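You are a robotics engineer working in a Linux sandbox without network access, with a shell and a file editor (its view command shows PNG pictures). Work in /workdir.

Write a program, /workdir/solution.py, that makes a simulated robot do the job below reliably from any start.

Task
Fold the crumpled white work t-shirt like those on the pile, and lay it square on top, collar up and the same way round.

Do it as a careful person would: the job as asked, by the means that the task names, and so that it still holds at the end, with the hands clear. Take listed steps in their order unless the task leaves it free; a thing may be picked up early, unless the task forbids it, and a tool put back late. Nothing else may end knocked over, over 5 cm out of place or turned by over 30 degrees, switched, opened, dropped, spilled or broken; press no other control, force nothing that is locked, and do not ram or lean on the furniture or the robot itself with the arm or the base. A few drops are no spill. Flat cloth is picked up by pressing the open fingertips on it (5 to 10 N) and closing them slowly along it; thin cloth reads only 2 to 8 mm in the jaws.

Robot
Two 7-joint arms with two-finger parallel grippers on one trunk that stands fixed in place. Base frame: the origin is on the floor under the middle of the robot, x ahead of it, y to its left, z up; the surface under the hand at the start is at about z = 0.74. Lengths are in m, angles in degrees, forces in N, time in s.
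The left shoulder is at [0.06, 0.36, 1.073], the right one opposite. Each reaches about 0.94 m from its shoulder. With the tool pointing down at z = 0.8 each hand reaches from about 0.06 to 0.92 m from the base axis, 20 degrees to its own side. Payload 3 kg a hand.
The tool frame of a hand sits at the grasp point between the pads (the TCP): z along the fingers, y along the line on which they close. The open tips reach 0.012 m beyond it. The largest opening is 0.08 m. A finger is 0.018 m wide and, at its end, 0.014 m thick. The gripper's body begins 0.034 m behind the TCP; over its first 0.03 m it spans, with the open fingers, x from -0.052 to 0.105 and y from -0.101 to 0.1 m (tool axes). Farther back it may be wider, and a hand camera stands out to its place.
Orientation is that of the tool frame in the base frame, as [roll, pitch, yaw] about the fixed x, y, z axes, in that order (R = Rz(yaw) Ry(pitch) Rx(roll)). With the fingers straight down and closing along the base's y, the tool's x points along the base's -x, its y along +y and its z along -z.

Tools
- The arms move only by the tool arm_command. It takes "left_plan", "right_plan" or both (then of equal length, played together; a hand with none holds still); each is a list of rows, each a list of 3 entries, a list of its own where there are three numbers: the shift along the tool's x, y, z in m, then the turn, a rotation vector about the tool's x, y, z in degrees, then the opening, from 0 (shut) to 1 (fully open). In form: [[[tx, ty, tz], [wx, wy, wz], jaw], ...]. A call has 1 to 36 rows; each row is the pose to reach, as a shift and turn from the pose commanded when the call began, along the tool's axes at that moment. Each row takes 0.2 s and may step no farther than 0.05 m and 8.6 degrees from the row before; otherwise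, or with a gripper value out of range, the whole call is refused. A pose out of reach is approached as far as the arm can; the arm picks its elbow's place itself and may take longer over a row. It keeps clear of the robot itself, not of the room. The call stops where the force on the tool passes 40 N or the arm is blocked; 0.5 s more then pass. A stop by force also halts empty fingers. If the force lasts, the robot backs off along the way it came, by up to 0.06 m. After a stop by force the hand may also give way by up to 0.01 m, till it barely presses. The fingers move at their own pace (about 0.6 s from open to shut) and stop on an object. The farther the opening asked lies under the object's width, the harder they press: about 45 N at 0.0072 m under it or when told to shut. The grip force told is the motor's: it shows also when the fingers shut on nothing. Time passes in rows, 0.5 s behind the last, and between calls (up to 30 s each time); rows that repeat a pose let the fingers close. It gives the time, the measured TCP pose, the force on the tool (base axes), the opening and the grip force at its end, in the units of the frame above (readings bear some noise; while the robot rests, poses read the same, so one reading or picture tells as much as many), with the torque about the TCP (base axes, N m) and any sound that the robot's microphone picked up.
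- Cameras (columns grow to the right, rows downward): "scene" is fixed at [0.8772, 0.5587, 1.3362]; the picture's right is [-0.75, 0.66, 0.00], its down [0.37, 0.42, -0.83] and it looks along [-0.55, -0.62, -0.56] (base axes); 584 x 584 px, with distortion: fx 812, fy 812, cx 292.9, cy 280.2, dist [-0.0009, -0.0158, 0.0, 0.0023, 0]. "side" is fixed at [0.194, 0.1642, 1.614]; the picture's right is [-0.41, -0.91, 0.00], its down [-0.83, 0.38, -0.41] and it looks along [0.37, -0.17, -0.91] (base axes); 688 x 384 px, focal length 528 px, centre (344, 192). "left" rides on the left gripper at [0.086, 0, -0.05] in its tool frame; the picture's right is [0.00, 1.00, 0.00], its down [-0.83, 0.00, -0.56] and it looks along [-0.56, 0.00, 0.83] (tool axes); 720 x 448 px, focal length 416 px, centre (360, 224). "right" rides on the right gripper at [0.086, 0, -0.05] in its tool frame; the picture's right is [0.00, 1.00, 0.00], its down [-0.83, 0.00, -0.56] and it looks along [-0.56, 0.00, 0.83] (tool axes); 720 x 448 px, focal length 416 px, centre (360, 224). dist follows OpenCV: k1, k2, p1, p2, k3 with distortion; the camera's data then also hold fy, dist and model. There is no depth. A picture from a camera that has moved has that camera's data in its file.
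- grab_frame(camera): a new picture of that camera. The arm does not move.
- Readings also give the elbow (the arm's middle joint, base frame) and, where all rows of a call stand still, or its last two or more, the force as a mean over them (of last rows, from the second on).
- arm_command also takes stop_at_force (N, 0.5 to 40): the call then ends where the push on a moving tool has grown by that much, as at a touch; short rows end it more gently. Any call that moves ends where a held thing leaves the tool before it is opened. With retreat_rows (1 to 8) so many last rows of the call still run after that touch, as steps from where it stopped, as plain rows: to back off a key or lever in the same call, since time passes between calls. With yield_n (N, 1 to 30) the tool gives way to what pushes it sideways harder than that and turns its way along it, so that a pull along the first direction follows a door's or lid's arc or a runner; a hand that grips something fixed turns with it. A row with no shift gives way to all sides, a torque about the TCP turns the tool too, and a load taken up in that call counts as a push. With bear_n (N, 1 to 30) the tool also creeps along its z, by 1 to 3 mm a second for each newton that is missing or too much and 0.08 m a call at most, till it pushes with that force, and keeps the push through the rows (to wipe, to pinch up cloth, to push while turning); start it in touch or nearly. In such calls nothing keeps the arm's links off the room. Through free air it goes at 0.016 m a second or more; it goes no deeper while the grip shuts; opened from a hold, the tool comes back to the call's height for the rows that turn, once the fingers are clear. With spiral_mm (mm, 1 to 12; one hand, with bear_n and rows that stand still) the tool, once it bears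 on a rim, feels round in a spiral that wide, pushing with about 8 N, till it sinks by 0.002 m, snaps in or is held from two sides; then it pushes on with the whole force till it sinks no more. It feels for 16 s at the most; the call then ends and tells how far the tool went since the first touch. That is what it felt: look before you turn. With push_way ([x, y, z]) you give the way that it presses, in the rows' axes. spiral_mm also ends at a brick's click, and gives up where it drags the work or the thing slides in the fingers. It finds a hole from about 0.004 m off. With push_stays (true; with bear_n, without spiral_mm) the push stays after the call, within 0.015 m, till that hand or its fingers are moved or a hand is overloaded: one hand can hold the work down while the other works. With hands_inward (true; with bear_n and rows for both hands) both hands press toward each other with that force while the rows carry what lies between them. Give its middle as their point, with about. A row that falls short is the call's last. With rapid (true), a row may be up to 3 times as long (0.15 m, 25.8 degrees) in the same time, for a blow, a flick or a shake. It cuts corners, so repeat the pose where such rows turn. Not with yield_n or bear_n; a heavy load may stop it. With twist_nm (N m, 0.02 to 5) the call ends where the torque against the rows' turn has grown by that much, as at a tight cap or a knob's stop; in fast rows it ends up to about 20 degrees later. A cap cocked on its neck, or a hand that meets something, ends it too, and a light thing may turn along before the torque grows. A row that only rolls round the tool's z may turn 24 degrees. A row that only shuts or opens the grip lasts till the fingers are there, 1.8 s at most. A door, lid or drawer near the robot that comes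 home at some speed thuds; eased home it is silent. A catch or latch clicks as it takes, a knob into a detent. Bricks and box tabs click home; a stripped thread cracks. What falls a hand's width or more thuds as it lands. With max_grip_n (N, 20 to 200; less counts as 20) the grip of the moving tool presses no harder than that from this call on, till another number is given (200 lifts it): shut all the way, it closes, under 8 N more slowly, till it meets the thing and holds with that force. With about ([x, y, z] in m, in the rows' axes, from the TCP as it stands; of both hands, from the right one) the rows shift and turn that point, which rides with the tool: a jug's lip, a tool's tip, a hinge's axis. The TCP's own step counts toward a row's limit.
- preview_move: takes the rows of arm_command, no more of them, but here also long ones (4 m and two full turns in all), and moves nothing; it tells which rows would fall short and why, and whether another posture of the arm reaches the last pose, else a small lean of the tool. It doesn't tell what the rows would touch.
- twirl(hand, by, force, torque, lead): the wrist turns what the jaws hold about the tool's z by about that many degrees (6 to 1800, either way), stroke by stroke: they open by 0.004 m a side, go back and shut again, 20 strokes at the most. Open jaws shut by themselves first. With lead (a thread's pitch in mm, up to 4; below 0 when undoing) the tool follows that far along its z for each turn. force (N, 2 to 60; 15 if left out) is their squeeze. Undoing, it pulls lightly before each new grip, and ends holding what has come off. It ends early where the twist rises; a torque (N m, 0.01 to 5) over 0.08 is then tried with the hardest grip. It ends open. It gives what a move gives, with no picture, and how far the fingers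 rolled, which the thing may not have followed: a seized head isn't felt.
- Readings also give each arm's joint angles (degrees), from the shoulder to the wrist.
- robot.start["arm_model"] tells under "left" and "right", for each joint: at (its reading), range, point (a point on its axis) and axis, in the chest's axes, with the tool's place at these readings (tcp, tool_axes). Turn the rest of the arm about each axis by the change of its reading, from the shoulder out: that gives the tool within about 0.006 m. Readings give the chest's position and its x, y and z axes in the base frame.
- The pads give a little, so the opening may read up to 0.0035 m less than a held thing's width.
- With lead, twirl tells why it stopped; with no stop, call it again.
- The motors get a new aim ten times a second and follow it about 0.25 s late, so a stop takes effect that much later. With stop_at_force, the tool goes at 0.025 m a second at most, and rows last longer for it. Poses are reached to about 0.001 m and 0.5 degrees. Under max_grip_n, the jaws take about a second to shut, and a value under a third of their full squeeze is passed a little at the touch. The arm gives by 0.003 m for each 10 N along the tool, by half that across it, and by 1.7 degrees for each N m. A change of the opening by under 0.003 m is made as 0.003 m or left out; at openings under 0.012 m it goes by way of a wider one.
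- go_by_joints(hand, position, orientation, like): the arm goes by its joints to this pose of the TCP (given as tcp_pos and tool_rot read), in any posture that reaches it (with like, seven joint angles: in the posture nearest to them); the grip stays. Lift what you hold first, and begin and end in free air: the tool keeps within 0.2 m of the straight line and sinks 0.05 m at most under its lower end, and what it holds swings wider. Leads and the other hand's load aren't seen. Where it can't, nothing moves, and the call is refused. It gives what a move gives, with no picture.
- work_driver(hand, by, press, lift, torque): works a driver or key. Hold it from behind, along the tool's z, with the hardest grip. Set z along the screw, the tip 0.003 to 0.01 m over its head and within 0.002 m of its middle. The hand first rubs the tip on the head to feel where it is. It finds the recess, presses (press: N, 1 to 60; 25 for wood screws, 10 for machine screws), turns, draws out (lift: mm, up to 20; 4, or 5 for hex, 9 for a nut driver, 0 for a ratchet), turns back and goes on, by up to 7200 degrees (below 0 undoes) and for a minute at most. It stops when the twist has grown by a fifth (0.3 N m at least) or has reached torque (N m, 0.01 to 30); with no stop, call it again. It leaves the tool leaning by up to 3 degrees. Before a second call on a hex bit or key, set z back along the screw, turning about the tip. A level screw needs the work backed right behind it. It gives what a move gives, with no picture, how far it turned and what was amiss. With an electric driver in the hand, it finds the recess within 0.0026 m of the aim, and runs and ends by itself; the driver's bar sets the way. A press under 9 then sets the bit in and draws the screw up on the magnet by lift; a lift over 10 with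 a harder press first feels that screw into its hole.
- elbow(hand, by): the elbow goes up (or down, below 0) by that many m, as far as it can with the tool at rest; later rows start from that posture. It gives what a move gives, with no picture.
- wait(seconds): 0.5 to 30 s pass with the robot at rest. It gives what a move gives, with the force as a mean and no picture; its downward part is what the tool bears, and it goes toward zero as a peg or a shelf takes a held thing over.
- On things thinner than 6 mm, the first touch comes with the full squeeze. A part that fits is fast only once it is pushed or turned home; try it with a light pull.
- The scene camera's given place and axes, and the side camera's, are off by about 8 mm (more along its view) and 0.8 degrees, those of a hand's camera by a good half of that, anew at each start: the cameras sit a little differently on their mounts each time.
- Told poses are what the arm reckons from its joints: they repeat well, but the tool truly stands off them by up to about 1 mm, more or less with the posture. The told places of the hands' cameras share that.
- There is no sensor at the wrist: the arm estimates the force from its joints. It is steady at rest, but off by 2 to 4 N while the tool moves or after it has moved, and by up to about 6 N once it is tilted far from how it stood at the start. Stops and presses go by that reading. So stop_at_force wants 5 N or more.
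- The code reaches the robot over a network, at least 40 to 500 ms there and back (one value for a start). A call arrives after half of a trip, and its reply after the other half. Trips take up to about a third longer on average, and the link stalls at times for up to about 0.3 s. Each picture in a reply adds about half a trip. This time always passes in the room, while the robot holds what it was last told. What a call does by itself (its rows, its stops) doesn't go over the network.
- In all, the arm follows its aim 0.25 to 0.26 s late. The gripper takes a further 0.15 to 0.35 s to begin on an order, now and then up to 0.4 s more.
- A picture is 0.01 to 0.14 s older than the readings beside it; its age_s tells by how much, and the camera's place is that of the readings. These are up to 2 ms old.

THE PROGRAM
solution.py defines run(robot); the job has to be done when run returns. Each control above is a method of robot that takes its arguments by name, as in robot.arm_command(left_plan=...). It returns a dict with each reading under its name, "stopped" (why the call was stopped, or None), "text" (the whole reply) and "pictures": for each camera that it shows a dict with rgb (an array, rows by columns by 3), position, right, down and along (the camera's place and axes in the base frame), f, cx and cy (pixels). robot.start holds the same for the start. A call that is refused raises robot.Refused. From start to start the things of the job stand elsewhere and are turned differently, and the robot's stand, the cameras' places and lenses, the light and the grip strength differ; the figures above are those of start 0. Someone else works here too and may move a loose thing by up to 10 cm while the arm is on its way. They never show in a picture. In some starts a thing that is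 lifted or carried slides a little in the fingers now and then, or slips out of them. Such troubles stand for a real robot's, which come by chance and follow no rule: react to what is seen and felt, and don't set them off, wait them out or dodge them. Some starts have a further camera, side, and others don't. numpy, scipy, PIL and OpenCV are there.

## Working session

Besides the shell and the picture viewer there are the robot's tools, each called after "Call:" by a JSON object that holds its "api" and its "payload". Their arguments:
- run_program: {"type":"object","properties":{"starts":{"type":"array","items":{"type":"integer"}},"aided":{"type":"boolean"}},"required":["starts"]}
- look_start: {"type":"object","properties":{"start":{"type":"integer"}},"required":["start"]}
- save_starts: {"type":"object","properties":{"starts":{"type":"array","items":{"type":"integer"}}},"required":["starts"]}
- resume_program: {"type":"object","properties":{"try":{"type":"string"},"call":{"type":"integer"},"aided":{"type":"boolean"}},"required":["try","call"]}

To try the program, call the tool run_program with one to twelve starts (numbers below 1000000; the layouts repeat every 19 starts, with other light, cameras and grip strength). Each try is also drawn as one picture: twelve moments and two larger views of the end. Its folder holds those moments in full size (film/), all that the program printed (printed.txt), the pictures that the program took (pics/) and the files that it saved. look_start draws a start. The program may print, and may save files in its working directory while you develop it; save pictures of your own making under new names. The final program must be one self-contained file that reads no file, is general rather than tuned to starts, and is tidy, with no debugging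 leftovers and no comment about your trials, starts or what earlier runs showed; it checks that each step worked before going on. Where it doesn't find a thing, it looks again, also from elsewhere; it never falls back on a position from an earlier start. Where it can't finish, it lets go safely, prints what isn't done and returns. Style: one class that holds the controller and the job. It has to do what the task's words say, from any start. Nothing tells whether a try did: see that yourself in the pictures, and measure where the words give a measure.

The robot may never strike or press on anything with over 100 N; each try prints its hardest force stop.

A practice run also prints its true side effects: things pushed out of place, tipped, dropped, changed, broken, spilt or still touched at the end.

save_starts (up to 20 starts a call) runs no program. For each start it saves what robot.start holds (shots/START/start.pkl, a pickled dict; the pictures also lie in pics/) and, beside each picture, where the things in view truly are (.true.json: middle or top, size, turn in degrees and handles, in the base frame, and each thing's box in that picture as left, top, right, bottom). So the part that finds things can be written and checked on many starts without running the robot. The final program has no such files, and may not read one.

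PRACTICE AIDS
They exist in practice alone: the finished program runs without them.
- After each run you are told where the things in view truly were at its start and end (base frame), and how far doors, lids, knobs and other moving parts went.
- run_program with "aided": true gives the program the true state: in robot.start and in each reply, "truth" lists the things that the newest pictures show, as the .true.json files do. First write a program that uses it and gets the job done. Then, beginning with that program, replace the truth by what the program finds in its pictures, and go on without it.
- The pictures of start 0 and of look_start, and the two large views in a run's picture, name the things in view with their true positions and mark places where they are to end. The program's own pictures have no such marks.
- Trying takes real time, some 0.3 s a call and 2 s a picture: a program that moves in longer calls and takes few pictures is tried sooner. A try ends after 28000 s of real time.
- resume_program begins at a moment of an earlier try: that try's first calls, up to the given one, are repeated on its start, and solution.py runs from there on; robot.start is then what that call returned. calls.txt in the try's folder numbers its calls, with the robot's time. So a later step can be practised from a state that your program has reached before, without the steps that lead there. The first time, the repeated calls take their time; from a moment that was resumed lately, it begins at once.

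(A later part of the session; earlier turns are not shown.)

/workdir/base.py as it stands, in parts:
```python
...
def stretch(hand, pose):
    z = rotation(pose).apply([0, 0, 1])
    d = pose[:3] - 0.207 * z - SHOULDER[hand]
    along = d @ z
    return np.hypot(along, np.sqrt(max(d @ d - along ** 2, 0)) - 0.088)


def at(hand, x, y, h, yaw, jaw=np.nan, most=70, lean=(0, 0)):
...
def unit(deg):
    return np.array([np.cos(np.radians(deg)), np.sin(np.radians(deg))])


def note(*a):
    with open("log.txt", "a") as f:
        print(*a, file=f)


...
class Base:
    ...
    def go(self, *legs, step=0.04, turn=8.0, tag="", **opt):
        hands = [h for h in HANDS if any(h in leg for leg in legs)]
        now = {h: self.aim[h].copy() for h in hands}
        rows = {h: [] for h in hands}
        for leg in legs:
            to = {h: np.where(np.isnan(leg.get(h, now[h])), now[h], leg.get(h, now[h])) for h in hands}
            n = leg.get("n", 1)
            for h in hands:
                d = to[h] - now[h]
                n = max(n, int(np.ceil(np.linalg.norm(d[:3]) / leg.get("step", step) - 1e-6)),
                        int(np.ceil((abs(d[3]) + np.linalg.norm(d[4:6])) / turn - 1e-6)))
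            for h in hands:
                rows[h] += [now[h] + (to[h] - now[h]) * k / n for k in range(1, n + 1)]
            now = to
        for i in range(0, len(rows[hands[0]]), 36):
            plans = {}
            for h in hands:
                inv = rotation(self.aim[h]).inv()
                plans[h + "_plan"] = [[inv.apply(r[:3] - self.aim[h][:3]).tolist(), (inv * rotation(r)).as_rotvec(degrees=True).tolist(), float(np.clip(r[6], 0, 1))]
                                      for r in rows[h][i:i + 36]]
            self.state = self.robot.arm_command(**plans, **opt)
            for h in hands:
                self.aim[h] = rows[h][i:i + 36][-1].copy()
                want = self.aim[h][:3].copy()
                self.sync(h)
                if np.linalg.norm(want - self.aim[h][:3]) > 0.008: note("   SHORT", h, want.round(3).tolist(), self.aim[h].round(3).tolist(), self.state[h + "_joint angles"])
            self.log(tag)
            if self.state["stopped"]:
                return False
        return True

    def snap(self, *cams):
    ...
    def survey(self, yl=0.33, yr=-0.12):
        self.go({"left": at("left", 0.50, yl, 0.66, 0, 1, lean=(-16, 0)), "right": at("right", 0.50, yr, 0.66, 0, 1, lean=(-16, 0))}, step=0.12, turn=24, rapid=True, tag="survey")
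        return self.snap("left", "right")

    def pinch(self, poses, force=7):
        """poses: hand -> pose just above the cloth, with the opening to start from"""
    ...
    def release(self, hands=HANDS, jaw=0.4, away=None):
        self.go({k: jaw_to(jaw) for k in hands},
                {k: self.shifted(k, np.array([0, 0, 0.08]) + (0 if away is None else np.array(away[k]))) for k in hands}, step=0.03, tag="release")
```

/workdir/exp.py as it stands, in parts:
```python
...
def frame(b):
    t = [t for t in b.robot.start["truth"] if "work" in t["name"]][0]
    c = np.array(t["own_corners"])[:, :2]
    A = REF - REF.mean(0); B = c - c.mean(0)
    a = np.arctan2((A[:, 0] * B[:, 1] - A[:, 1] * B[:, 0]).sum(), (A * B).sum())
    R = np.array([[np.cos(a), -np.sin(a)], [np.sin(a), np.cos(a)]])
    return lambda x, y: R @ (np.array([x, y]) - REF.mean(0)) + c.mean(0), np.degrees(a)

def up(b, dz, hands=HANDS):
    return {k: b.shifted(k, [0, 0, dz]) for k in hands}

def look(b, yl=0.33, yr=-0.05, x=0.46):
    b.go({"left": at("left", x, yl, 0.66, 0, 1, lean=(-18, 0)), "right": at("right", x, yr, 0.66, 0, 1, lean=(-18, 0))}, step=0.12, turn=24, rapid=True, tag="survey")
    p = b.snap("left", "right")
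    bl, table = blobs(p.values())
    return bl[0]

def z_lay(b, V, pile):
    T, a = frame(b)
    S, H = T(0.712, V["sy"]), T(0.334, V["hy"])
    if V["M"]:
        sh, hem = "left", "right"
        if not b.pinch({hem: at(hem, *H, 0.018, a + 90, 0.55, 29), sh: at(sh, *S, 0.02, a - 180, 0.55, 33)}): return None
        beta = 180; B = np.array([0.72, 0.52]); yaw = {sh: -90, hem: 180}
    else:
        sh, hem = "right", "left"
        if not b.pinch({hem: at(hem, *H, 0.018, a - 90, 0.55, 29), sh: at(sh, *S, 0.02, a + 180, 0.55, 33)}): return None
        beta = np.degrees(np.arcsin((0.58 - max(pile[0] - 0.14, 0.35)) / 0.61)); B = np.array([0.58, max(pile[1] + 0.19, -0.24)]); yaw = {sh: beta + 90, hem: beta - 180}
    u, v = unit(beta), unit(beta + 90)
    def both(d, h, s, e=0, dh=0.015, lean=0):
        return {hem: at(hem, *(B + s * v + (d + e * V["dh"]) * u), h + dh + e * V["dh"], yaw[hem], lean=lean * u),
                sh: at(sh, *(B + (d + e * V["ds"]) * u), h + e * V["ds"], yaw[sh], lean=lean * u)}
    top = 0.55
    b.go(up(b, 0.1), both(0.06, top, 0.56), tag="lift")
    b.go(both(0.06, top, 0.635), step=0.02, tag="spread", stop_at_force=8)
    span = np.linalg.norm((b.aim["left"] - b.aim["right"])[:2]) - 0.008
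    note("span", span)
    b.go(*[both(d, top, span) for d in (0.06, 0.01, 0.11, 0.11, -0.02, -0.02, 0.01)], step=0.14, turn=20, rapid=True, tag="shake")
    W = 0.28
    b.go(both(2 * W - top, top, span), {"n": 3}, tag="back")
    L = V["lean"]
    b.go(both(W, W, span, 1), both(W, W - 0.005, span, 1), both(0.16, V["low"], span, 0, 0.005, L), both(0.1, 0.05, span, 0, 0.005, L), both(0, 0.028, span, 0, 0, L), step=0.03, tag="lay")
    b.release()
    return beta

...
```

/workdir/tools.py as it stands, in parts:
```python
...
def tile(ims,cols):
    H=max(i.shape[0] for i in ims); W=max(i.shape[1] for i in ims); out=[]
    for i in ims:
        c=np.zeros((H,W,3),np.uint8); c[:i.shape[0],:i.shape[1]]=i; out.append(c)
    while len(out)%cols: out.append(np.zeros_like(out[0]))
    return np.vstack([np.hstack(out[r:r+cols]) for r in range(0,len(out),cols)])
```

View /workdir/v/o.jpg

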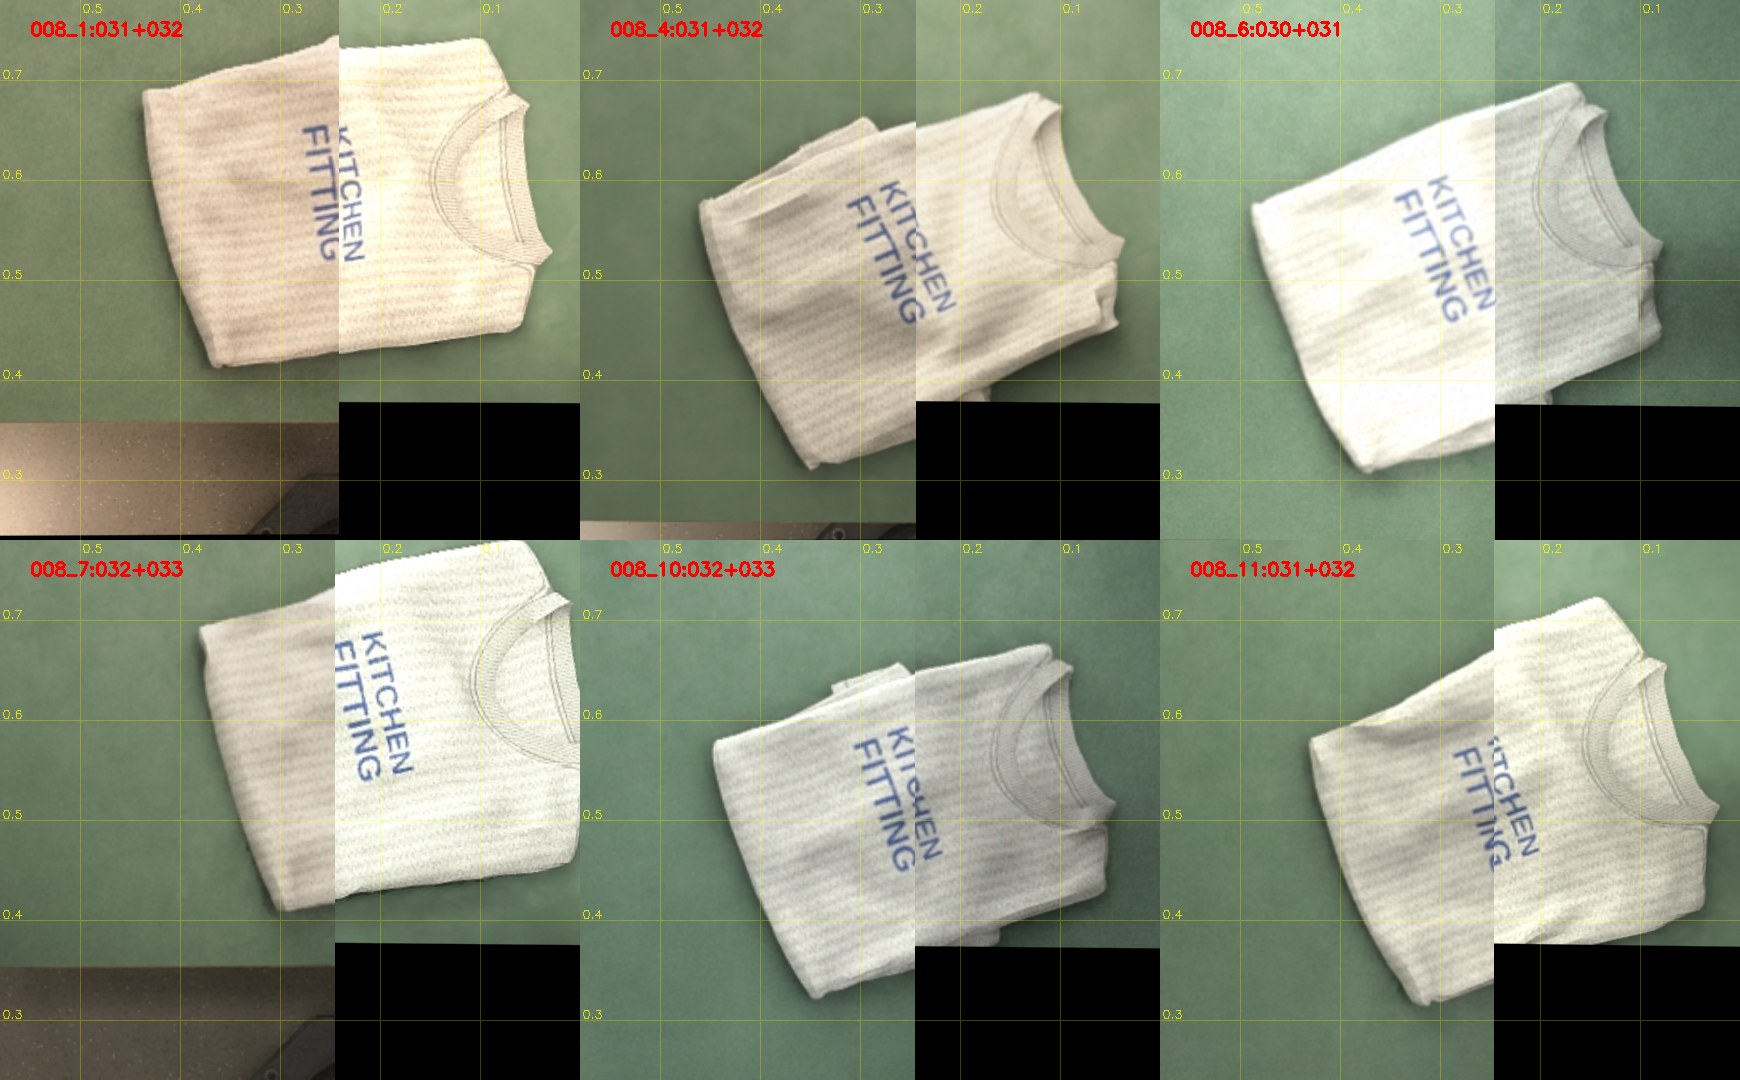

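View /workdir/runs/008_start10/film.png

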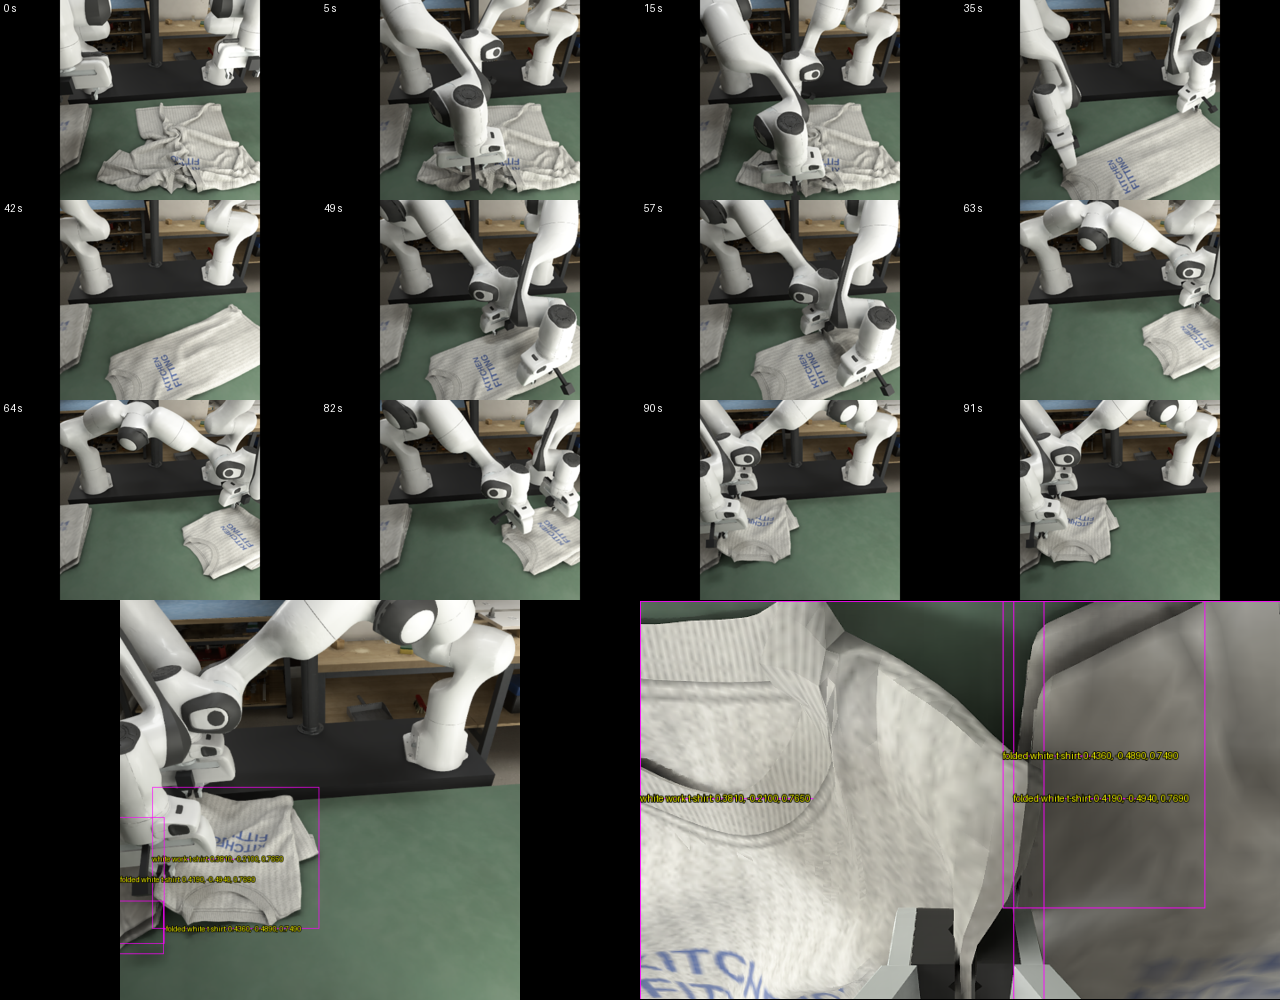

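```bash
cd /workdir && python3 - <<'E'
import cv2,glob
from tools import *
ims=[]
for n in (1,4,6,7,10,11):
    im=cv2.imread(f'runs/008_start{n}/film.png')[600:1000,120:520]; im=cv2.resize(im,None,fx=1.4,fy=1.4); cv2.putText(im,str(n),(10,30),0,1,(0,0,255),2); ims.append(im)
cv2.imwrite('v/o.jpg',tile(ims,3),[1,88])
E
ls runs/008_start4/film runs/008_start4/pics | head -50; for n in 0 1 2 3 4 5 6 7 10 11 12; do echo $n $(grep -E "^span" runs/008_start$n/log.txt | cut -c1-10) $(grep -E "^strip" runs/008_start$n/log.txt); done; grep -h "^packet" runs/008_start*/log.txt; grep -v truth runs/008_start9/log.txt | cut -c1-300 | head -9
```

```text
runs/008_start4/film:
00_0s.png
01_6s.png
02_22s.png
03_33s.png
04_44s.png
05_53s.png
06_59s.png
07_66s.png
08_84s.png
09_90s.png
10_102s.png
11_102s.png

runs/008_start4/pics:
000_left.json
000_left.png
000_right.json
000_right.png
000_scene.json
000_scene.png
000_side.json
000_side.png
002_left.json
002_left.png
003_right.json
003_right.png
019_left.json
019_left.png
020_right.json
020_right.png
028_scene.json
028_scene.png
031_left.json
031_left.png
032_right.json
032_right.png
045_right.json
045_right.png
055_right.json
055_right.png
0 span 0.623 strip 180.0 len 0.670 0.06:0.008+0.256 0.14:0.012+0.262 0.22:0.014+0.268 0.30:0.022+0.266 0.38:0.020+0.272 0.46:0.020+0.272 0.54:0.016+0.280 0.62:0.008+0.290
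1 span 0.609 strip 15.0 len 0.683 0.06:0.000+0.253 0.14:0.003+0.260 0.22:0.010+0.259 0.30:0.015+0.260 0.38:0.015+0.267 0.46:0.019+0.266 0.54:0.012+0.269 0.62:0.010+0.271
2 span 0.623 strip 180.0 len 0.672 0.06:0.004+0.254 0.14:0.006+0.262 0.22:0.010+0.264 0.30:0.012+0.272 0.38:0.010+0.280 0.46:0.010+0.286 0.54:0.008+0.292 0.62:0.000+0.302
3 span 0.608 strip 21.8 len 0.669 0.06:0.016+0.243 0.14:0.013+0.250 0.22:0.016+0.257 0.30:0.019+0.261 0.38:0.019+0.267 0.46:0.017+0.273 0.54:0.017+0.276 0.62:0.011+0.282
4 span 0.624 strip 22.8 len 0.675 0.06:0.015+0.251 0.14:0.014+0.261 0.22:0.015+0.264 0.30:0.016+0.267 0.38:0.017+0.275 0.46:0.016+0.284 0.54:0.010+0.298 0.62:0.009+0.300
5 span 0.624 strip 177.8 len 0.673 0.06:0.031+0.248 0.14:0.030+0.250 0.22:0.031+0.250 0.30:0.028+0.254 0.38:0.027+0.254 0.46:0.026+0.258 0.54:0.017+0.270 0.62:0.012+0.274
6 span 0.624 strip 22.5 len 0.672 0.06:0.027+0.256 0.14:0.023+0.266 0.22:0.022+0.271 0.30:0.020+0.274 0.38:0.017+0.282 0.46:0.016+0.288 0.54:0.012+0.296 0.62:0.009+0.296
7 span 0.608 strip 14.8 len 0.681 0.06:0.001+0.274 0.14:0.003+0.274 0.22:0.005+0.276 0.30:0.007+0.279 0.38:0.007+0.284 0.46:0.007+0.284 0.54:0.007+0.279 0.62:0.008+0.273
10 span 0.620 strip 21.4 len 0.676 0.06:0.009+0.257 0.14:0.012+0.263 0.22:0.016+0.264 0.30:0.020+0.265 0.38:0.021+0.269 0.46:0.020+0.274 0.54:0.014+0.281 0.62:0.009+0.287
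11 span 0.611 strip 23.5 len 0.687 0.06:0.003+0.252 0.14:0.004+0.261 0.22:0.010+0.261 0.30:0.015+0.265 0.38:0.016+0.269 0.46:0.015+0.272 0.54:0.014+0.273 0.62:0.014+0.273
12 span 0.596 strip 180.5 len 0.648 0.06:0.009+0.264 0.14:0.022+0.256 0.22:0.022+0.256 0.30:0.023+0.262 0.38:0.016+0.272 0.46:0.014+0.278 0.54:0.007+0.288 0.62:0.002+0.292
packet 9.3 len 0.376 0.03:0.008+0.278 0.08:0.004+0.293 0.13:0.004+0.298 0.18:0.003+0.303 0.23:0.001+0.301 0.28:0.001+0.297
packet 19.1 len 0.365 0.03:0.011+0.278 0.08:0.010+0.277 0.13:0.002+0.292 0.18:0.005+0.297 0.23:0.018+0.269 0.28:0.017+0.264
packet 19.9 len 0.366 0.03:0.019+0.294 0.08:0.018+0.296 0.13:0.017+0.304 0.18:0.012+0.316 0.23:0.003+0.332 0.28:0.015+0.321
packet 17.0 len 0.420 0.03:0.015+0.285 0.08:0.016+0.284 0.13:0.005+0.297 0.18:0.021+0.288 0.23:0.045+0.247 0.28:0.049+0.245
packet 23.8 len 0.372 0.03:0.021+0.287 0.08:0.016+0.293 0.13:0.000+0.319 0.18:0.008+0.312 0.23:0.035+0.267 0.28:0.040+0.254
packet 22.6 len 0.370 0.03:0.024+0.297 0.08:0.014+0.306 0.13:0.006+0.316 0.18:0.000+0.324 0.23:0.033+0.291 0.28:0.034+0.285
packet 11.9 len 0.370 0.03:0.018+0.295 0.08:0.015+0.300 0.13:0.014+0.307 0.18:0.009+0.319 0.23:0.005+0.325 0.28:0.000+0.329
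{'M': 0, 'sy': -0.004, 'hy': 0.025, 'ds': 0.02, 'dh': -0.02, 'lean': 20, 'low': 0.09, 'inset': 0.015, 'cross': 0.365, 'h': 0.2, 'back': 0.12, 'by': 0.8, 'sin': 0.012, 'sjaw': 0.8, 'R': 0.125, 'crab': 10, 'fin': 0.012, 'rub': 2}
[1.8 real 2] survey  | l [0.4999, 0.2501, 1.3999] F=[0.3, -0.6, 0.0] w=0.08 g=0.0 q=[5, 6, 8, 58, 4, 132, 15] | r [0.5004, -0.2998, 1.3996] F=[1.3, 1.4, -1.9] w=0.08 g=0.0 q=[6, 4, 0, 61, 2, 131, 8]
[6.3 real 8] over  | l [0.467, 0.0199, 0.8434] F=[1.0, -0.3, -0.1] w=0.0442 g=0.1 q=[22, 20, 17, 131, -12, 30, -33] | r [0.8454, 0.0444, 0.8459] F=[2.6, -0.5, -3.1] w=0.0442 g=0.1 q=[18, 72, 17, 49, -24, 28, -151]
[8.1 real 25] down  | l [0.4671, 0.0197, 0.7572] F=[-0.2, -0.5, 0.8] w=0.0442 g=0.0 q=[26, 33, 12, 128, -18, 21, -29] | r [0.8443, 0.0441, 0.7657] F=[3.2, -0.8, 5.6] w=0.0442 g=0.1 q=[26, 89, 5, 28, -7, 30, -159]
[9.3 real 41] pinch  | l [0.4674, 0.0197, 0.7552] F=[-1.1, -0.1, 1.4] w=0.0438 g=0.1 q=[26, 33, 11, 128, -18, 20, -28] | r [0.844, 0.0441, 0.7652] F=[2.5, 0.8, 7.6] w=0.0438 g=0.0 q=[26, 88, 5, 31, -7, 28, -159]
[14.5 real 76] lift  | l [0.4988, 0.354, 1.3023] F=[0.8, -1.8, -2.0] w=0.0 g=23.8 q=[9, -20, -6, 105, -2, 94, -163] | r [0.6386, -0.1896, 1.2826] F=[1.0, 1.0, -1.5] w=0.0 g=23.6 q=[28, 11, -13, 73, 2, 96, -90]
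[18.3 real 81] spread  | l [0.4813, 0.4261, 1.3054] F=[1.2, -1.2, 0.1] w=0.0 g=24.1 q=[6, -22, -12, 106, -4, 95, -170] | r [0.6383, -0.1891, 1.2902] F=[1.5, 0.8, -3.0] w=0.0 g=23.4 q=[28, 12, -13, 71, 3, 98, -90]
span 0.6269173489518143
[21.9 real 85] shake  | l [0.4339, 0.4056, 1.3051] F=[0.7, 0.3, -2.2] w=0.0 g=23.7 q=[6, -30, -9, 113, -4, 96, -168] | r [0.5889, -0.2016, 1.2909] F=[2.3, 0.4, -2.3] w=0.0 g=23.5 q=[28, 1, -12, 85, 0, 94, -88]
```

View /workdir/v/o.jpg

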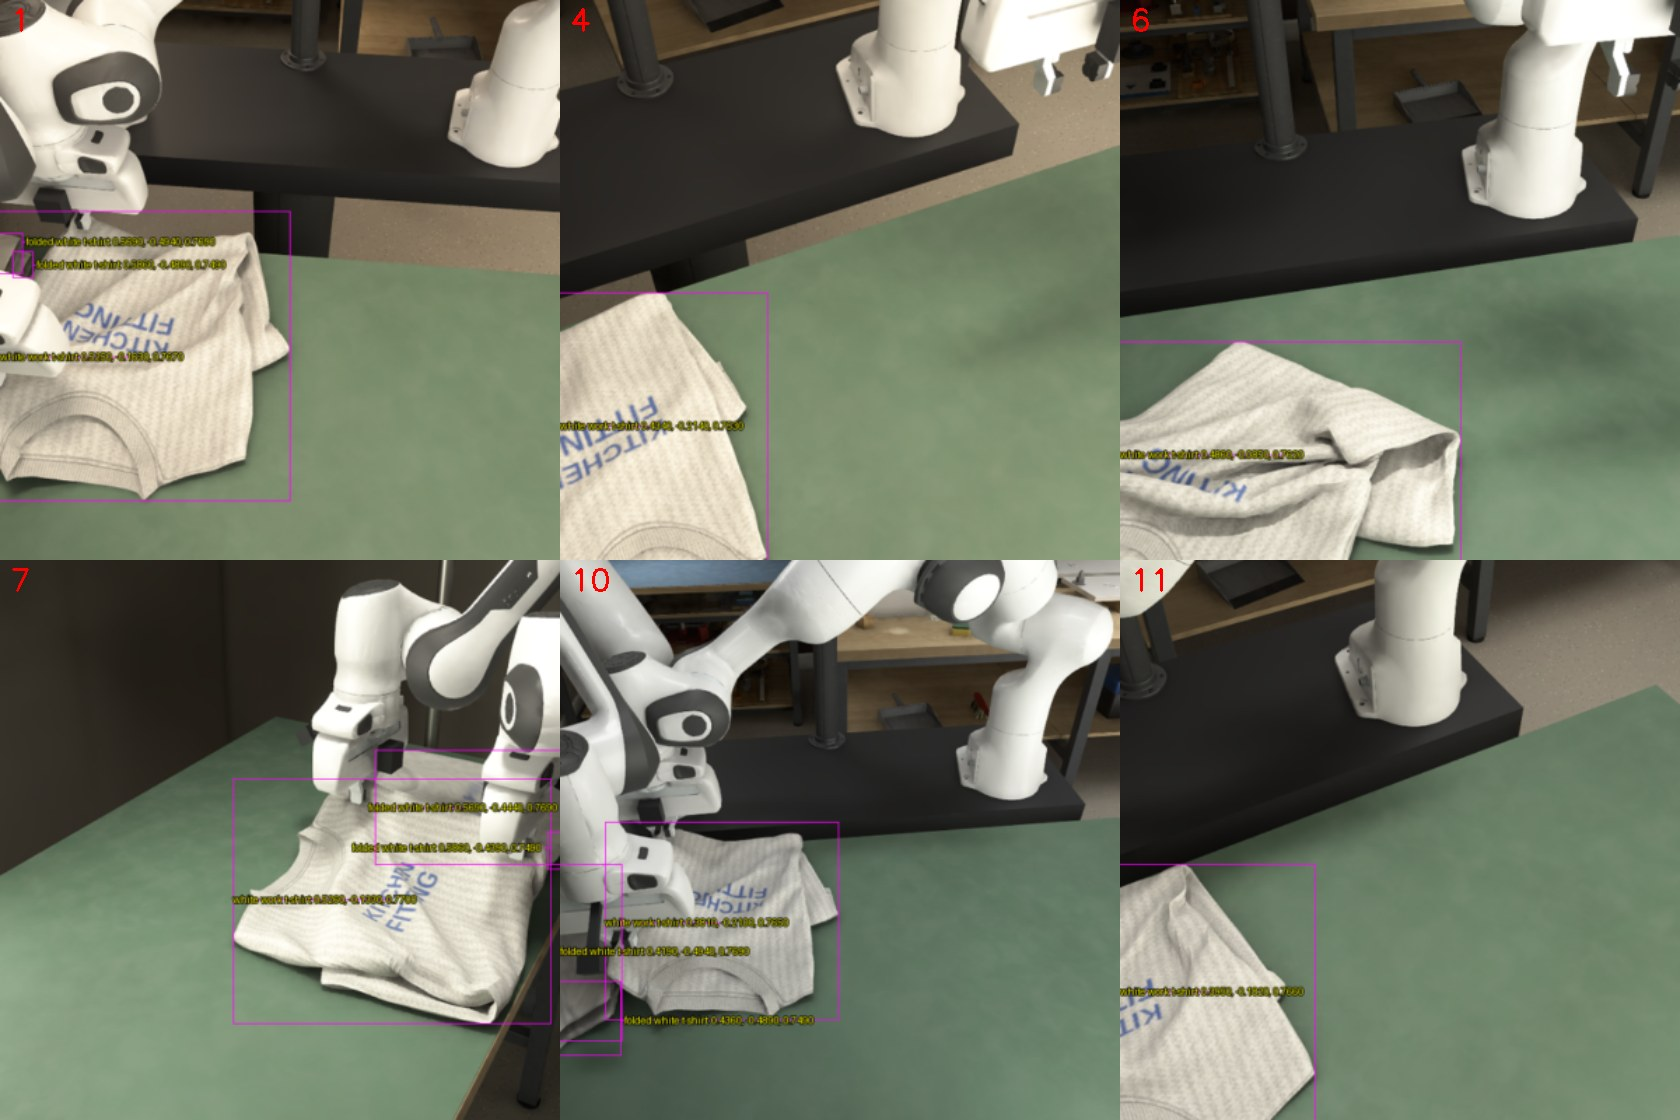

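```bash
cd /workdir && cp exp.py exp008.py && python3 - <<'E'
s=open('exp.py').read()
head=s[:s.index('def z_lay')]
body='''
def strip_place(V, pile):
    if V["M"]:
        beta = V["M"] - 90
        c = np.array([min(0.64, pile[0] + 0.17), pile[1] + 0.5])
        return beta, c - 0.14 * unit(beta) - 0.335 * unit(beta + 90)
    beta = V["beta"]
    return beta, np.array([0.56, max(pile[1] + 0.19, -0.24)])

def z_lay(b, V, pile):
    T, a = frame(b)
    S, H = T(0.712, V["sy"]), T(0.334, V["hy"])
    beta, B = strip_place(V, pile)
    if V["M"]:
        sh, hem = "left", "right"; yaw = {sh: beta - 270, hem: beta}; y0 = {hem: a + 90, sh: a - 180}
    else:
        sh, hem = "right", "left"; yaw = {sh: beta + 90, hem: beta - 180}; y0 = {hem: a - 90, sh: a + 180}
    p = at(sh, *S, 0.02, y0[sh], V["sjaw"], 35)
    if np.linalg.norm(p[4:6]) > 20: p[3] = np.sign(y0[sh]) * 180 + np.degrees(np.arctan2(p[5], p[4]))
    if not b.pinch({hem: at(hem, *H, 0.018, y0[hem], 0.55, 29), sh: p}): return None
    u, v = unit(beta), unit(beta + 90)
    def both(d, h, s, e=0, dh=0.015, lean=0):
        return {hem: at(hem, *(B + s * v + (d + e * V["dh"]) * u), h + dh + e * V["dh"], yaw[hem], lean=lean * u),
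                sh: at(sh, *(B + (d + e * V["ds"]) * u), h + e * V["ds"], yaw[sh], lean=lean * u)}
    top = 0.55
    b.go(up(b, 0.1), both(0.06, top, 0.56), tag="lift")
    b.go(both(0.06, top, 0.635), step=0.02, tag="spread", stop_at_force=8)
    span = np.linalg.norm((b.aim["left"] - b.aim["right"])[:2]) - 0.008
    note("span", span)
    b.go(*[both(d, top, span) for d in (0.06, 0.01, 0.11, 0.11, -0.02, -0.02, 0.01)], step=0.14, turn=20, rapid=True, tag="shake")
    W = 0.28
    b.go(both(2 * W - top, top, span), {"n": 3}, tag="back")
    L = V["lean"]
    b.go(both(W, W, span, 1), both(W, W - 0.005, span, 1), both(0.16, V["low"], span, 0, 0.005, L), both(0.1, 0.05, span, 0, 0.005, L), both(0, 0.028, span, 0, 0, L), step=0.03, tag="lay")
    b.release()
    return beta

def pair(c, phi, h, span, jaw=np.nan, most=70, splay=0):
    """hands across the heading phi"""
    u = unit(phi - 90)
    return {"left": at("left", *(c + u * span / 2), h, phi - 270, jaw, most, -splay * u), "right": at("right", *(c - u * span / 2), h, phi - 90, jaw, most, splay * u)}

def rect(P, near):
    ang = cv2.minAreaRect(P.astype(np.float32))[2]
    return (ang - near + 45) % 90 - 45 + near

def find_cross(b, V, beta):
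    P = look(b, 0.3, -0.08)
    th = rect(P, beta)
    u, v = unit(th), unit(th + 90)
    A, B = P @ u, P @ v
    b0 = B.min()
    note("strip", round(th, 1), "len %.3f" % (B.max() - b0), " ".join("%.2f:%.3f+%.3f" % (d, A[abs(B - b0 - d) < 0.004].min() - A.min(), np.ptp(A[abs(B - b0 - d) < 0.004])) for d in np.arange(0.06, 0.65, 0.08)))
    s = A[abs(B - b0 - V["cross"]) < 0.01]
    return u * (s.min() + s.max()) / 2 + v * (b0 + V["cross"]), th + 90, np.ptp(s) - 2 * V["inset"]

def smooth(t):
    t = np.clip(t, 0, 1); return t * t * (3 - 2 * t)

def trail(H, L=0.35, mu=0.5):
    """how far behind the hands the collar drags"""
    l = L / 2
    for _ in range(30):
        a = mu * l; s = np.sqrt(H * H + 2 * a * H); l = (l + max(L - s, 0.005)) / 2
    return a * np.arcsinh(s / a) + l, l

def carry(b, V, pile, c, phi, span, dry=False):
    px, py = pile[:2]
    v = unit(phi); span += 0.003
    h1, H = V["h1"], V["H"]
    c1 = c + V["fwd"] * v
    b.go(pair(c - V["back"] * v, phi, h1, span), pair(c1 - 0.06 * v, phi, h1, span), pair(c1, phi, H, span), step=0.025, tag="tuck")
    if not dry: b.snap("scene")
    D, l = trail(H); d = D - l / 2
    f = c1 - d * v
    legs = []
    if not V["M"]:
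        n = int(np.ceil((V["phi1"] - phi) / 6))
        for k in range(1, n + 1):
            a = phi + (V["phi1"] - phi) * k / n
            f = f + V["R"] * np.radians(V["phi1"] - phi) / n * unit(a)
            legs.append(pair(f + d * unit(a), a, H, span))
        phi = V["phi1"]
        b.go(*legs, step=0.03, tag="turn")
        if not dry: b.snap("scene")
    def within(c, a, h, most):
        for dy in np.arange(0, 0.3, 0.004):
            p = pair(c + [0, dy], a, h, span, most=most)
            if stretch("left", p["left"]) < 0.708: break
        if dy > 0.01: note("   shifted", round(dy, 3))
        return p
    f1 = np.array([px + 0.186 - l / 2 + V["run"] + 0.04, py + 0.24]); f2 = np.array([px + 0.186 - l / 2 + V["run"], py - V["over"]])
    legs = []
    for t in np.linspace(0, 1, 9)[1:]:
        a = phi + (V["phi2"] - phi) * (t if V["M"] else smooth(2 * t - 1))
        legs.append(within(f + (f1 - f) * t + d * unit(a), a, H, 60))
    for t in np.linspace(0, 1, 9)[1:]:
        a = V["phi2"] + (180 - V["twist"] - V["phi2"]) * t
        legs.append(within(f1 + (f2 - f1) * t + d * unit(a), a, H + 0.035 * t, 60))
    b.go(*legs, step=0.03, tag="carry")
    if not dry: b.snap("scene")
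    legs = []
    for t in np.linspace(0, 1, 8)[1:]:
        h = H + (0.03 - H) * t
        legs.append(within(np.array([px + 0.186 + V["run"] * (1 - t) - trail(h)[0] - 0.02 * t, py - V["over"] * (1 - t)]), 180 - V["twist"] * (1 - smooth(t)), h + 0.04, min(60, 30 + 220 * (h - 0.03))))
    b.go(*legs, step=0.025, tag="lay")
    b.release(away={"left": [0.02, 0.04, 0.02], "right": [0.02, 0, 0.02]})

def pile_look(b, pile):
    b.go({"left": at("left", 0.45, -0.05, 0.3, -90), "right": at("right", 0.45, pile[1] - 0.1, 0.3, 60)}, step=0.1, turn=24, rapid=True, tag="away")
    b.go({"left": at("left", 0.5, 0.25, 0.4, -60), "right": at("right", pile[0] - 0.04, pile[1] + 0.02, 0.55, 0, 1, lean=(-22, 0))}, step=0.1, turn=24, rapid=True, tag="look")
    return b.snap("right")

D = dict(M=0, beta=10, sy=-0.004, hy=0.025, sjaw=0.55, ds=0.05, dh=-0.035, lean=0, low=0.09, inset=0.015, cross=0.365, force=7,
         h1=0.2, H=0.18, back=0.04, fwd=0.26, R=0.04, phi1=235, phi2=222, run=0.03, over=0.0, twist=0)
VARIANTS = {0.5774: dict(M=265), 0.5449: dict(M=270, h1=0.24, H=0.22, fwd=0.22, ds=0.03), 0.4613: dict(M=260, h1=0.17, H=0.13, fwd=0.3, sjaw=0.4), 0.6414: dict(M=255, twist=12, force=10),
            0.5956: dict(h1=0.24, H=0.22, fwd=0.22, ds=0.03), 0.5087: dict(force=10), 0.4928: dict(H=0.13, fwd=0.3, sjaw=0.4), 0.437: dict(phi1=260, run=0.08, twist=12, inset=0.01),
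            0.5733: dict(phi1=215, phi2=210, R=0.0, force=10), 0.5036: dict(phi1=250, twist=12, over=0.02, sjaw=0.4), 0.4827: dict(h1=0.26, H=0.26, fwd=0.18, ds=0.02, dh=-0.05, inset=0.01), 0.5178: dict(h1=0.25, H=0.15, R=0.08, phi1=250, run=0.08, over=0.02, ds=0.03)}
DRY = True

def run(robot):
    b = Base(robot)
    V = {**D, **VARIANTS[robot.start["left_tcp_pos"][0]]}
    note(V)
    b.survey(0.25, -0.3) if not DRY else None
    pile = max([t for t in robot.start["truth"] if "folded" in t["name"]], key=lambda t: t["centre"][2])["centre"]
    if DRY:
        beta, B = strip_place(V, pile); c, phi, span = B + 0.14 * unit(beta) + 0.335 * unit(beta + 90), beta + 90, 0.245
        b.go({"left": at("left", 0.46, 0.3, 0.66, 0, 1, lean=(-18, 0)), "right": at("right", 0.46, -0.08, 0.66, 0, 1, lean=(-18, 0))}, step=0.12, turn=24, rapid=True, tag="survey")
        b.go(pair(c, phi, 0.16, span, 0, 25), step=0.12, turn=24, rapid=True, tag="over")
        b.go(pair(c, phi, 0.08, span, 0, 25), tag="down")
    else:
        beta = z_lay(b, V, pile)
        if beta is None: return
        c, phi, span = find_cross(b, V, beta)
        if not b.pinch(pair(c, phi, 0.024, span, 0.8, 25), V["force"]): return
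    carry(b, V, pile, c, phi, span, DRY)
    pile_look(b, pile)
'''
open('exp.py','w').write(head+body)
s=open('base.py').read()
s=s.replace('''            for h in hands:
                self.aim[h] = rows[h][i:i + 36][-1].copy()''','''            short = False
            for h in hands:
                self.aim[h] = rows[h][i:i + 36][-1].copy()''')
s=s.replace('''note("   SHORT", h, want.round(3).tolist(), self.aim[h].round(3).tolist(), self.state[h + "_joint angles"])''','''note("   SHORT", h, want.round(3).tolist(), self.aim[h].round(3).tolist(), self.state[h + "_joint angles"])
                short |= np.linalg.norm(want - self.aim[h][:3]) > 0.015''')
s=s.replace('''            if self.state["stopped"]:
                return False''','''            if short and "bear_n" not in opt: note("   TEXT", self.state["text"][:600].replace("\\n", " "))
            if self.state["stopped"] or short:
                return False''')
open('base.py','w').write(s)
E
cat base.py vis.py exp.py > solution.py; python3 mock.py 0 1 3 2>&1 | head -40
```

```text
START 0
START 1
START 3
```

Call:
{"api": "run_program", "payload": {"starts": [0,1,2,3,4,5,6,7,9,10,11,12], "aided": true}}

```text
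start 0: the program ran to its end; ended at 30 s after 10 calls; force stops 0; side effects: none; picture: runs/009_start0/film.png
truly, at the start (base frame, m): white work t-shirt middle [0.578, 0.126, 0.752], its own corners (two of the hem, then the upper outer ends) [[0.347, 0.364, 0.742], [0.322, -0.059, 0.742], [0.681, -0.191, 0.757], [0.73, 0.374, 0.741]], the middle of its top edge [0.73, 0.104, 0.745], 55% lying open; folded white t-shirt middle [0.469, -0.394, 0.769], turned -89.0 degrees; folded white t-shirt middle [0.486, -0.389, 0.749], turned -91.0 degrees
truly, at the end (base frame, m): white work t-shirt middle [0.578, 0.126, 0.752], its own corners (two of the hem, then the upper outer ends) [[0.347, 0.364, 0.742], [0.322, -0.059, 0.742], [0.681, -0.191, 0.757], [0.73, 0.374, 0.741]], the middle of its top edge [0.73, 0.104, 0.745], 55% lying open

start 1: the program ran to its end; ended at 36 s after 11 calls; force stops 0; side effects: none; picture: runs/009_start1/film.png
truly, at the start (base frame, m): white work t-shirt middle [0.666, 0.024, 0.752], its own corners (two of the hem, then the upper outer ends) [[0.43, 0.258, 0.742], [0.412, -0.166, 0.742], [0.774, -0.291, 0.757], [0.813, 0.274, 0.741]], the middle of its top edge [0.819, 0.005, 0.745], 55% lying open; folded white t-shirt middle [0.569, -0.494, 0.769], turned -89.0 degrees; folded white t-shirt middle [0.586, -0.489, 0.749], turned -91.0 degrees
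truly, at the end (base frame, m): white work t-shirt middle [0.666, 0.024, 0.752], its own corners (two of the hem, then the upper outer ends) [[0.43, 0.258, 0.742], [0.412, -0.166, 0.742], [0.774, -0.291, 0.757], [0.813, 0.274, 0.741]], the middle of its top edge [0.819, 0.005, 0.745], 55% lying open

start 2: the program ran to its end; ended at 28 s after 10 calls; force stops 0; side effects: none; picture: runs/009_start2/film.png
truly, at the start (base frame, m): white work t-shirt middle [0.604, 0.107, 0.752], its own corners (two of the hem, then the upper outer ends) [[0.34, 0.309, 0.742], [0.377, -0.114, 0.742], [0.75, -0.192, 0.757], [0.718, 0.373, 0.741]], the middle of its top edge [0.758, 0.107, 0.745], 55% lying open; folded white t-shirt middle [0.519, -0.444, 0.769], turned -89.0 degrees; folded white t-shirt middle [0.536, -0.439, 0.749], turned -91.0 degrees
truly, at the end (base frame, m): white work t-shirt middle [0.604, 0.107, 0.752], its own corners (two of the hem, then the upper outer ends) [[0.34, 0.309, 0.742], [0.377, -0.114, 0.742], [0.75, -0.192, 0.757], [0.718, 0.373, 0.741]], the middle of its top edge [0.758, 0.107, 0.745], 55% lying open

start 3: the program ran to its end; ended at 35 s after 12 calls; force stops 0; side effects: none; picture: runs/009_start3/film.png
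truly, at the start (base frame, m): white work t-shirt middle [0.567, -0.074, 0.752], its own corners (two of the hem, then the upper outer ends) [[0.334, 0.163, 0.742], [0.31, -0.261, 0.742], [0.669, -0.391, 0.757], [0.717, 0.173, 0.741]], the middle of its top edge [0.719, -0.096, 0.745], 55% lying open; folded white t-shirt middle [0.469, -0.594, 0.769], turned -89.0 degrees; folded white t-shirt middle [0.486, -0.589, 0.749], turned -91.0 degrees
truly, at the end (base frame, m): white work t-shirt middle [0.567, -0.074, 0.752], its own corners (two of the hem, then the upper outer ends) [[0.334, 0.163, 0.742], [0.31, -0.261, 0.742], [0.669, -0.391, 0.757], [0.717, 0.173, 0.741]], the middle of its top edge [0.719, -0.096, 0.745], 55% lying open

start 4: the program ran to its end; ended at 34 s after 12 calls; force stops 0; side effects: none; picture: runs/009_start4/film.png
truly, at the start (base frame, m): white work t-shirt middle [0.546, -0.019, 0.752], its own corners (two of the hem, then the upper outer ends) [[0.286, 0.188, 0.742], [0.315, -0.236, 0.742], [0.687, -0.32, 0.757], [0.664, 0.246, 0.741]], the middle of its top edge [0.699, -0.022, 0.745], 55% lying open; folded white t-shirt middle [0.469, -0.544, 0.769], turned -89.0 degrees; folded white t-shirt middle [0.486, -0.539, 0.749], turned -91.0 degrees
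truly, at the end (base frame, m): white work t-shirt middle [0.546, -0.019, 0.752], its own corners (two of the hem, then the upper outer ends) [[0.286, 0.188, 0.742], [0.315, -0.236, 0.742], [0.687, -0.32, 0.757], [0.664, 0.246, 0.741]], the middle of its top edge [0.699, -0.022, 0.745], 55% lying open

start 5: the program ran to its end; ended at 25 s after 10 calls; force stops 0; side effects: none; picture: runs/009_start5/film.png
truly, at the start (base frame, m): white work t-shirt middle [0.554, 0.088, 0.752], its own corners (two of the hem, then the upper outer ends) [[0.28, 0.275, 0.742], [0.34, -0.145, 0.742], [0.718, -0.202, 0.757], [0.653, 0.361, 0.741]], the middle of its top edge [0.707, 0.097, 0.745], 55% lying open; folded white t-shirt middle [0.469, -0.444, 0.769], turned -89.0 degrees; folded white t-shirt middle [0.486, -0.439, 0.749], turned -91.0 degrees
truly, at the end (base frame, m): white work t-shirt middle [0.554, 0.088, 0.752], its own corners (two of the hem, then the upper outer ends) [[0.28, 0.275, 0.742], [0.34, -0.145, 0.742], [0.718, -0.202, 0.757], [0.653, 0.361, 0.741]], the middle of its top edge [0.707, 0.097, 0.745], 55% lying open

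start 6: the program ran to its end; ended at 36 s after 11 calls; force stops 0; side effects: none; picture: runs/009_start6/film.png
truly, at the start (base frame, m): white work t-shirt middle [0.545, 0.146, 0.752], its own corners (two of the hem, then the upper outer ends) [[0.339, 0.406, 0.742], [0.271, -0.013, 0.742], [0.615, -0.18, 0.757], [0.721, 0.377, 0.741]], the middle of its top edge [0.694, 0.109, 0.745], 55% lying open; folded white t-shirt middle [0.419, -0.394, 0.769], turned -89.0 degrees; folded white t-shirt middle [0.436, -0.389, 0.749], turned -91.0 degrees
truly, at the end (base frame, m): white work t-shirt middle [0.545, 0.146, 0.752], its own corners (two of the hem, then the upper outer ends) [[0.339, 0.406, 0.742], [0.271, -0.013, 0.742], [0.615, -0.18, 0.757], [0.721, 0.377, 0.741]], the middle of its top edge [0.694, 0.109, 0.745], 55% lying open

start 7: the program ran to its end; ended at 31 s after 11 calls; force stops 0; side effects: none; picture: runs/009_start7/film.png
truly, at the start (base frame, m): white work t-shirt middle [0.649, 0.069, 0.752], its own corners (two of the hem, then the upper outer ends) [[0.398, 0.289, 0.742], [0.407, -0.136, 0.742], [0.776, -0.239, 0.757], [0.78, 0.328, 0.741]], the middle of its top edge [0.802, 0.059, 0.746], 55% lying open; folded white t-shirt middle [0.569, -0.444, 0.769], turned -89.0 degrees; folded white t-shirt middle [0.586, -0.439, 0.749], turned -91.0 degrees
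truly, at the end (base frame, m): white work t-shirt middle [0.649, 0.069, 0.752], its own corners (two of the hem, then the upper outer ends) [[0.398, 0.289, 0.742], [0.407, -0.136, 0.742], [0.776, -0.239, 0.757], [0.78, 0.328, 0.741]], the middle of its top edge [0.802, 0.059, 0.746], 55% lying open

start 9: the program ran to its end; ended at 35 s after 11 calls; force stops 0; side effects: none; picture: runs/009_start9/film.png
truly, at the start (base frame, m): white work t-shirt middle [0.695, 0.155, 0.752], its own corners (two of the hem, then the upper outer ends) [[0.432, 0.358, 0.742], [0.467, -0.065, 0.742], [0.841, -0.145, 0.757], [0.81, 0.421, 0.741]], the middle of its top edge [0.849, 0.154, 0.745], 55% lying open; folded white t-shirt middle [0.569, -0.394, 0.769], turned -89.0 degrees; folded white t-shirt middle [0.586, -0.389, 0.749], turned -91.0 degrees
truly, at the end (base frame, m): white work t-shirt middle [0.695, 0.155, 0.752], its own corners (two of the hem, then the upper outer ends) [[0.432, 0.358, 0.742], [0.467, -0.065, 0.742], [0.841, -0.145, 0.757], [0.81, 0.421, 0.741]], the middle of its top edge [0.849, 0.154, 0.745], 55% lying open

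start 10: the program ran to its end; ended at 37 s after 11 calls; force stops 0; side effects: none; picture: runs/009_start10/film.png
truly, at the start (base frame, m): white work t-shirt middle [0.537, 0.046, 0.752], its own corners (two of the hem, then the upper outer ends) [[0.305, 0.285, 0.742], [0.28, -0.139, 0.742], [0.639, -0.27, 0.757], [0.688, 0.294, 0.741]], the middle of its top edge [0.689, 0.025, 0.745], 55% lying open; folded white t-shirt middle [0.419, -0.494, 0.769], turned -89.0 degrees; folded white t-shirt middle [0.436, -0.489, 0.749], turned -91.0 degrees
truly, at the end (base frame, m): white work t-shirt middle [0.537, 0.046, 0.752], its own corners (two of the hem, then the upper outer ends) [[0.305, 0.285, 0.742], [0.28, -0.139, 0.742], [0.639, -0.27, 0.757], [0.688, 0.294, 0.741]], the middle of its top edge [0.689, 0.025, 0.745], 55% lying open

start 11: the program ran to its end; ended at 42 s after 12 calls; force stops 0; side effects: none; picture: runs/009_start11/film.png
truly, at the start (base frame, m): white work t-shirt middle [0.535, 0.09, 0.752], its own corners (two of the hem, then the upper outer ends) [[0.256, 0.272, 0.742], [0.325, -0.147, 0.742], [0.704, -0.197, 0.757], [0.628, 0.365, 0.741]], the middle of its top edge [0.688, 0.103, 0.746], 55% lying open; folded white t-shirt middle [0.419, -0.444, 0.769], turned -89.0 degrees; folded white t-shirt middle [0.436, -0.439, 0.749], turned -91.0 degrees
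truly, at the end (base frame, m): white work t-shirt middle [0.535, 0.09, 0.752], its own corners (two of the hem, then the upper outer ends) [[0.256, 0.272, 0.742], [0.325, -0.147, 0.742], [0.704, -0.197, 0.757], [0.628, 0.365, 0.741]], the middle of its top edge [0.688, 0.103, 0.746], 55% lying open

start 12: the program ran to its end; ended at 23 s after 10 calls; force stops 0; side effects: none; picture: runs/009_start12/film.png
truly, at the start (base frame, m): white work t-shirt middle [0.514, 0.0, 0.752], its own corners (two of the hem, then the upper outer ends) [[0.236, 0.183, 0.742], [0.303, -0.236, 0.742], [0.682, -0.288, 0.757], [0.609, 0.274, 0.741]], the middle of its top edge [0.667, 0.011, 0.745], 55% lying open; folded white t-shirt middle [0.419, -0.544, 0.769], turned -89.0 degrees; folded white t-shirt middle [0.436, -0.539, 0.749], turned -91.0 degrees
truly, at the end (base frame, m): white work t-shirt middle [0.514, 0.0, 0.752], its own corners (two of the hem, then the upper outer ends) [[0.236, 0.183, 0.742], [0.303, -0.236, 0.742], [0.682, -0.288, 0.757], [0.609, 0.274, 0.741]], the middle of its top edge [0.667, 0.011, 0.745], 55% lying open
```

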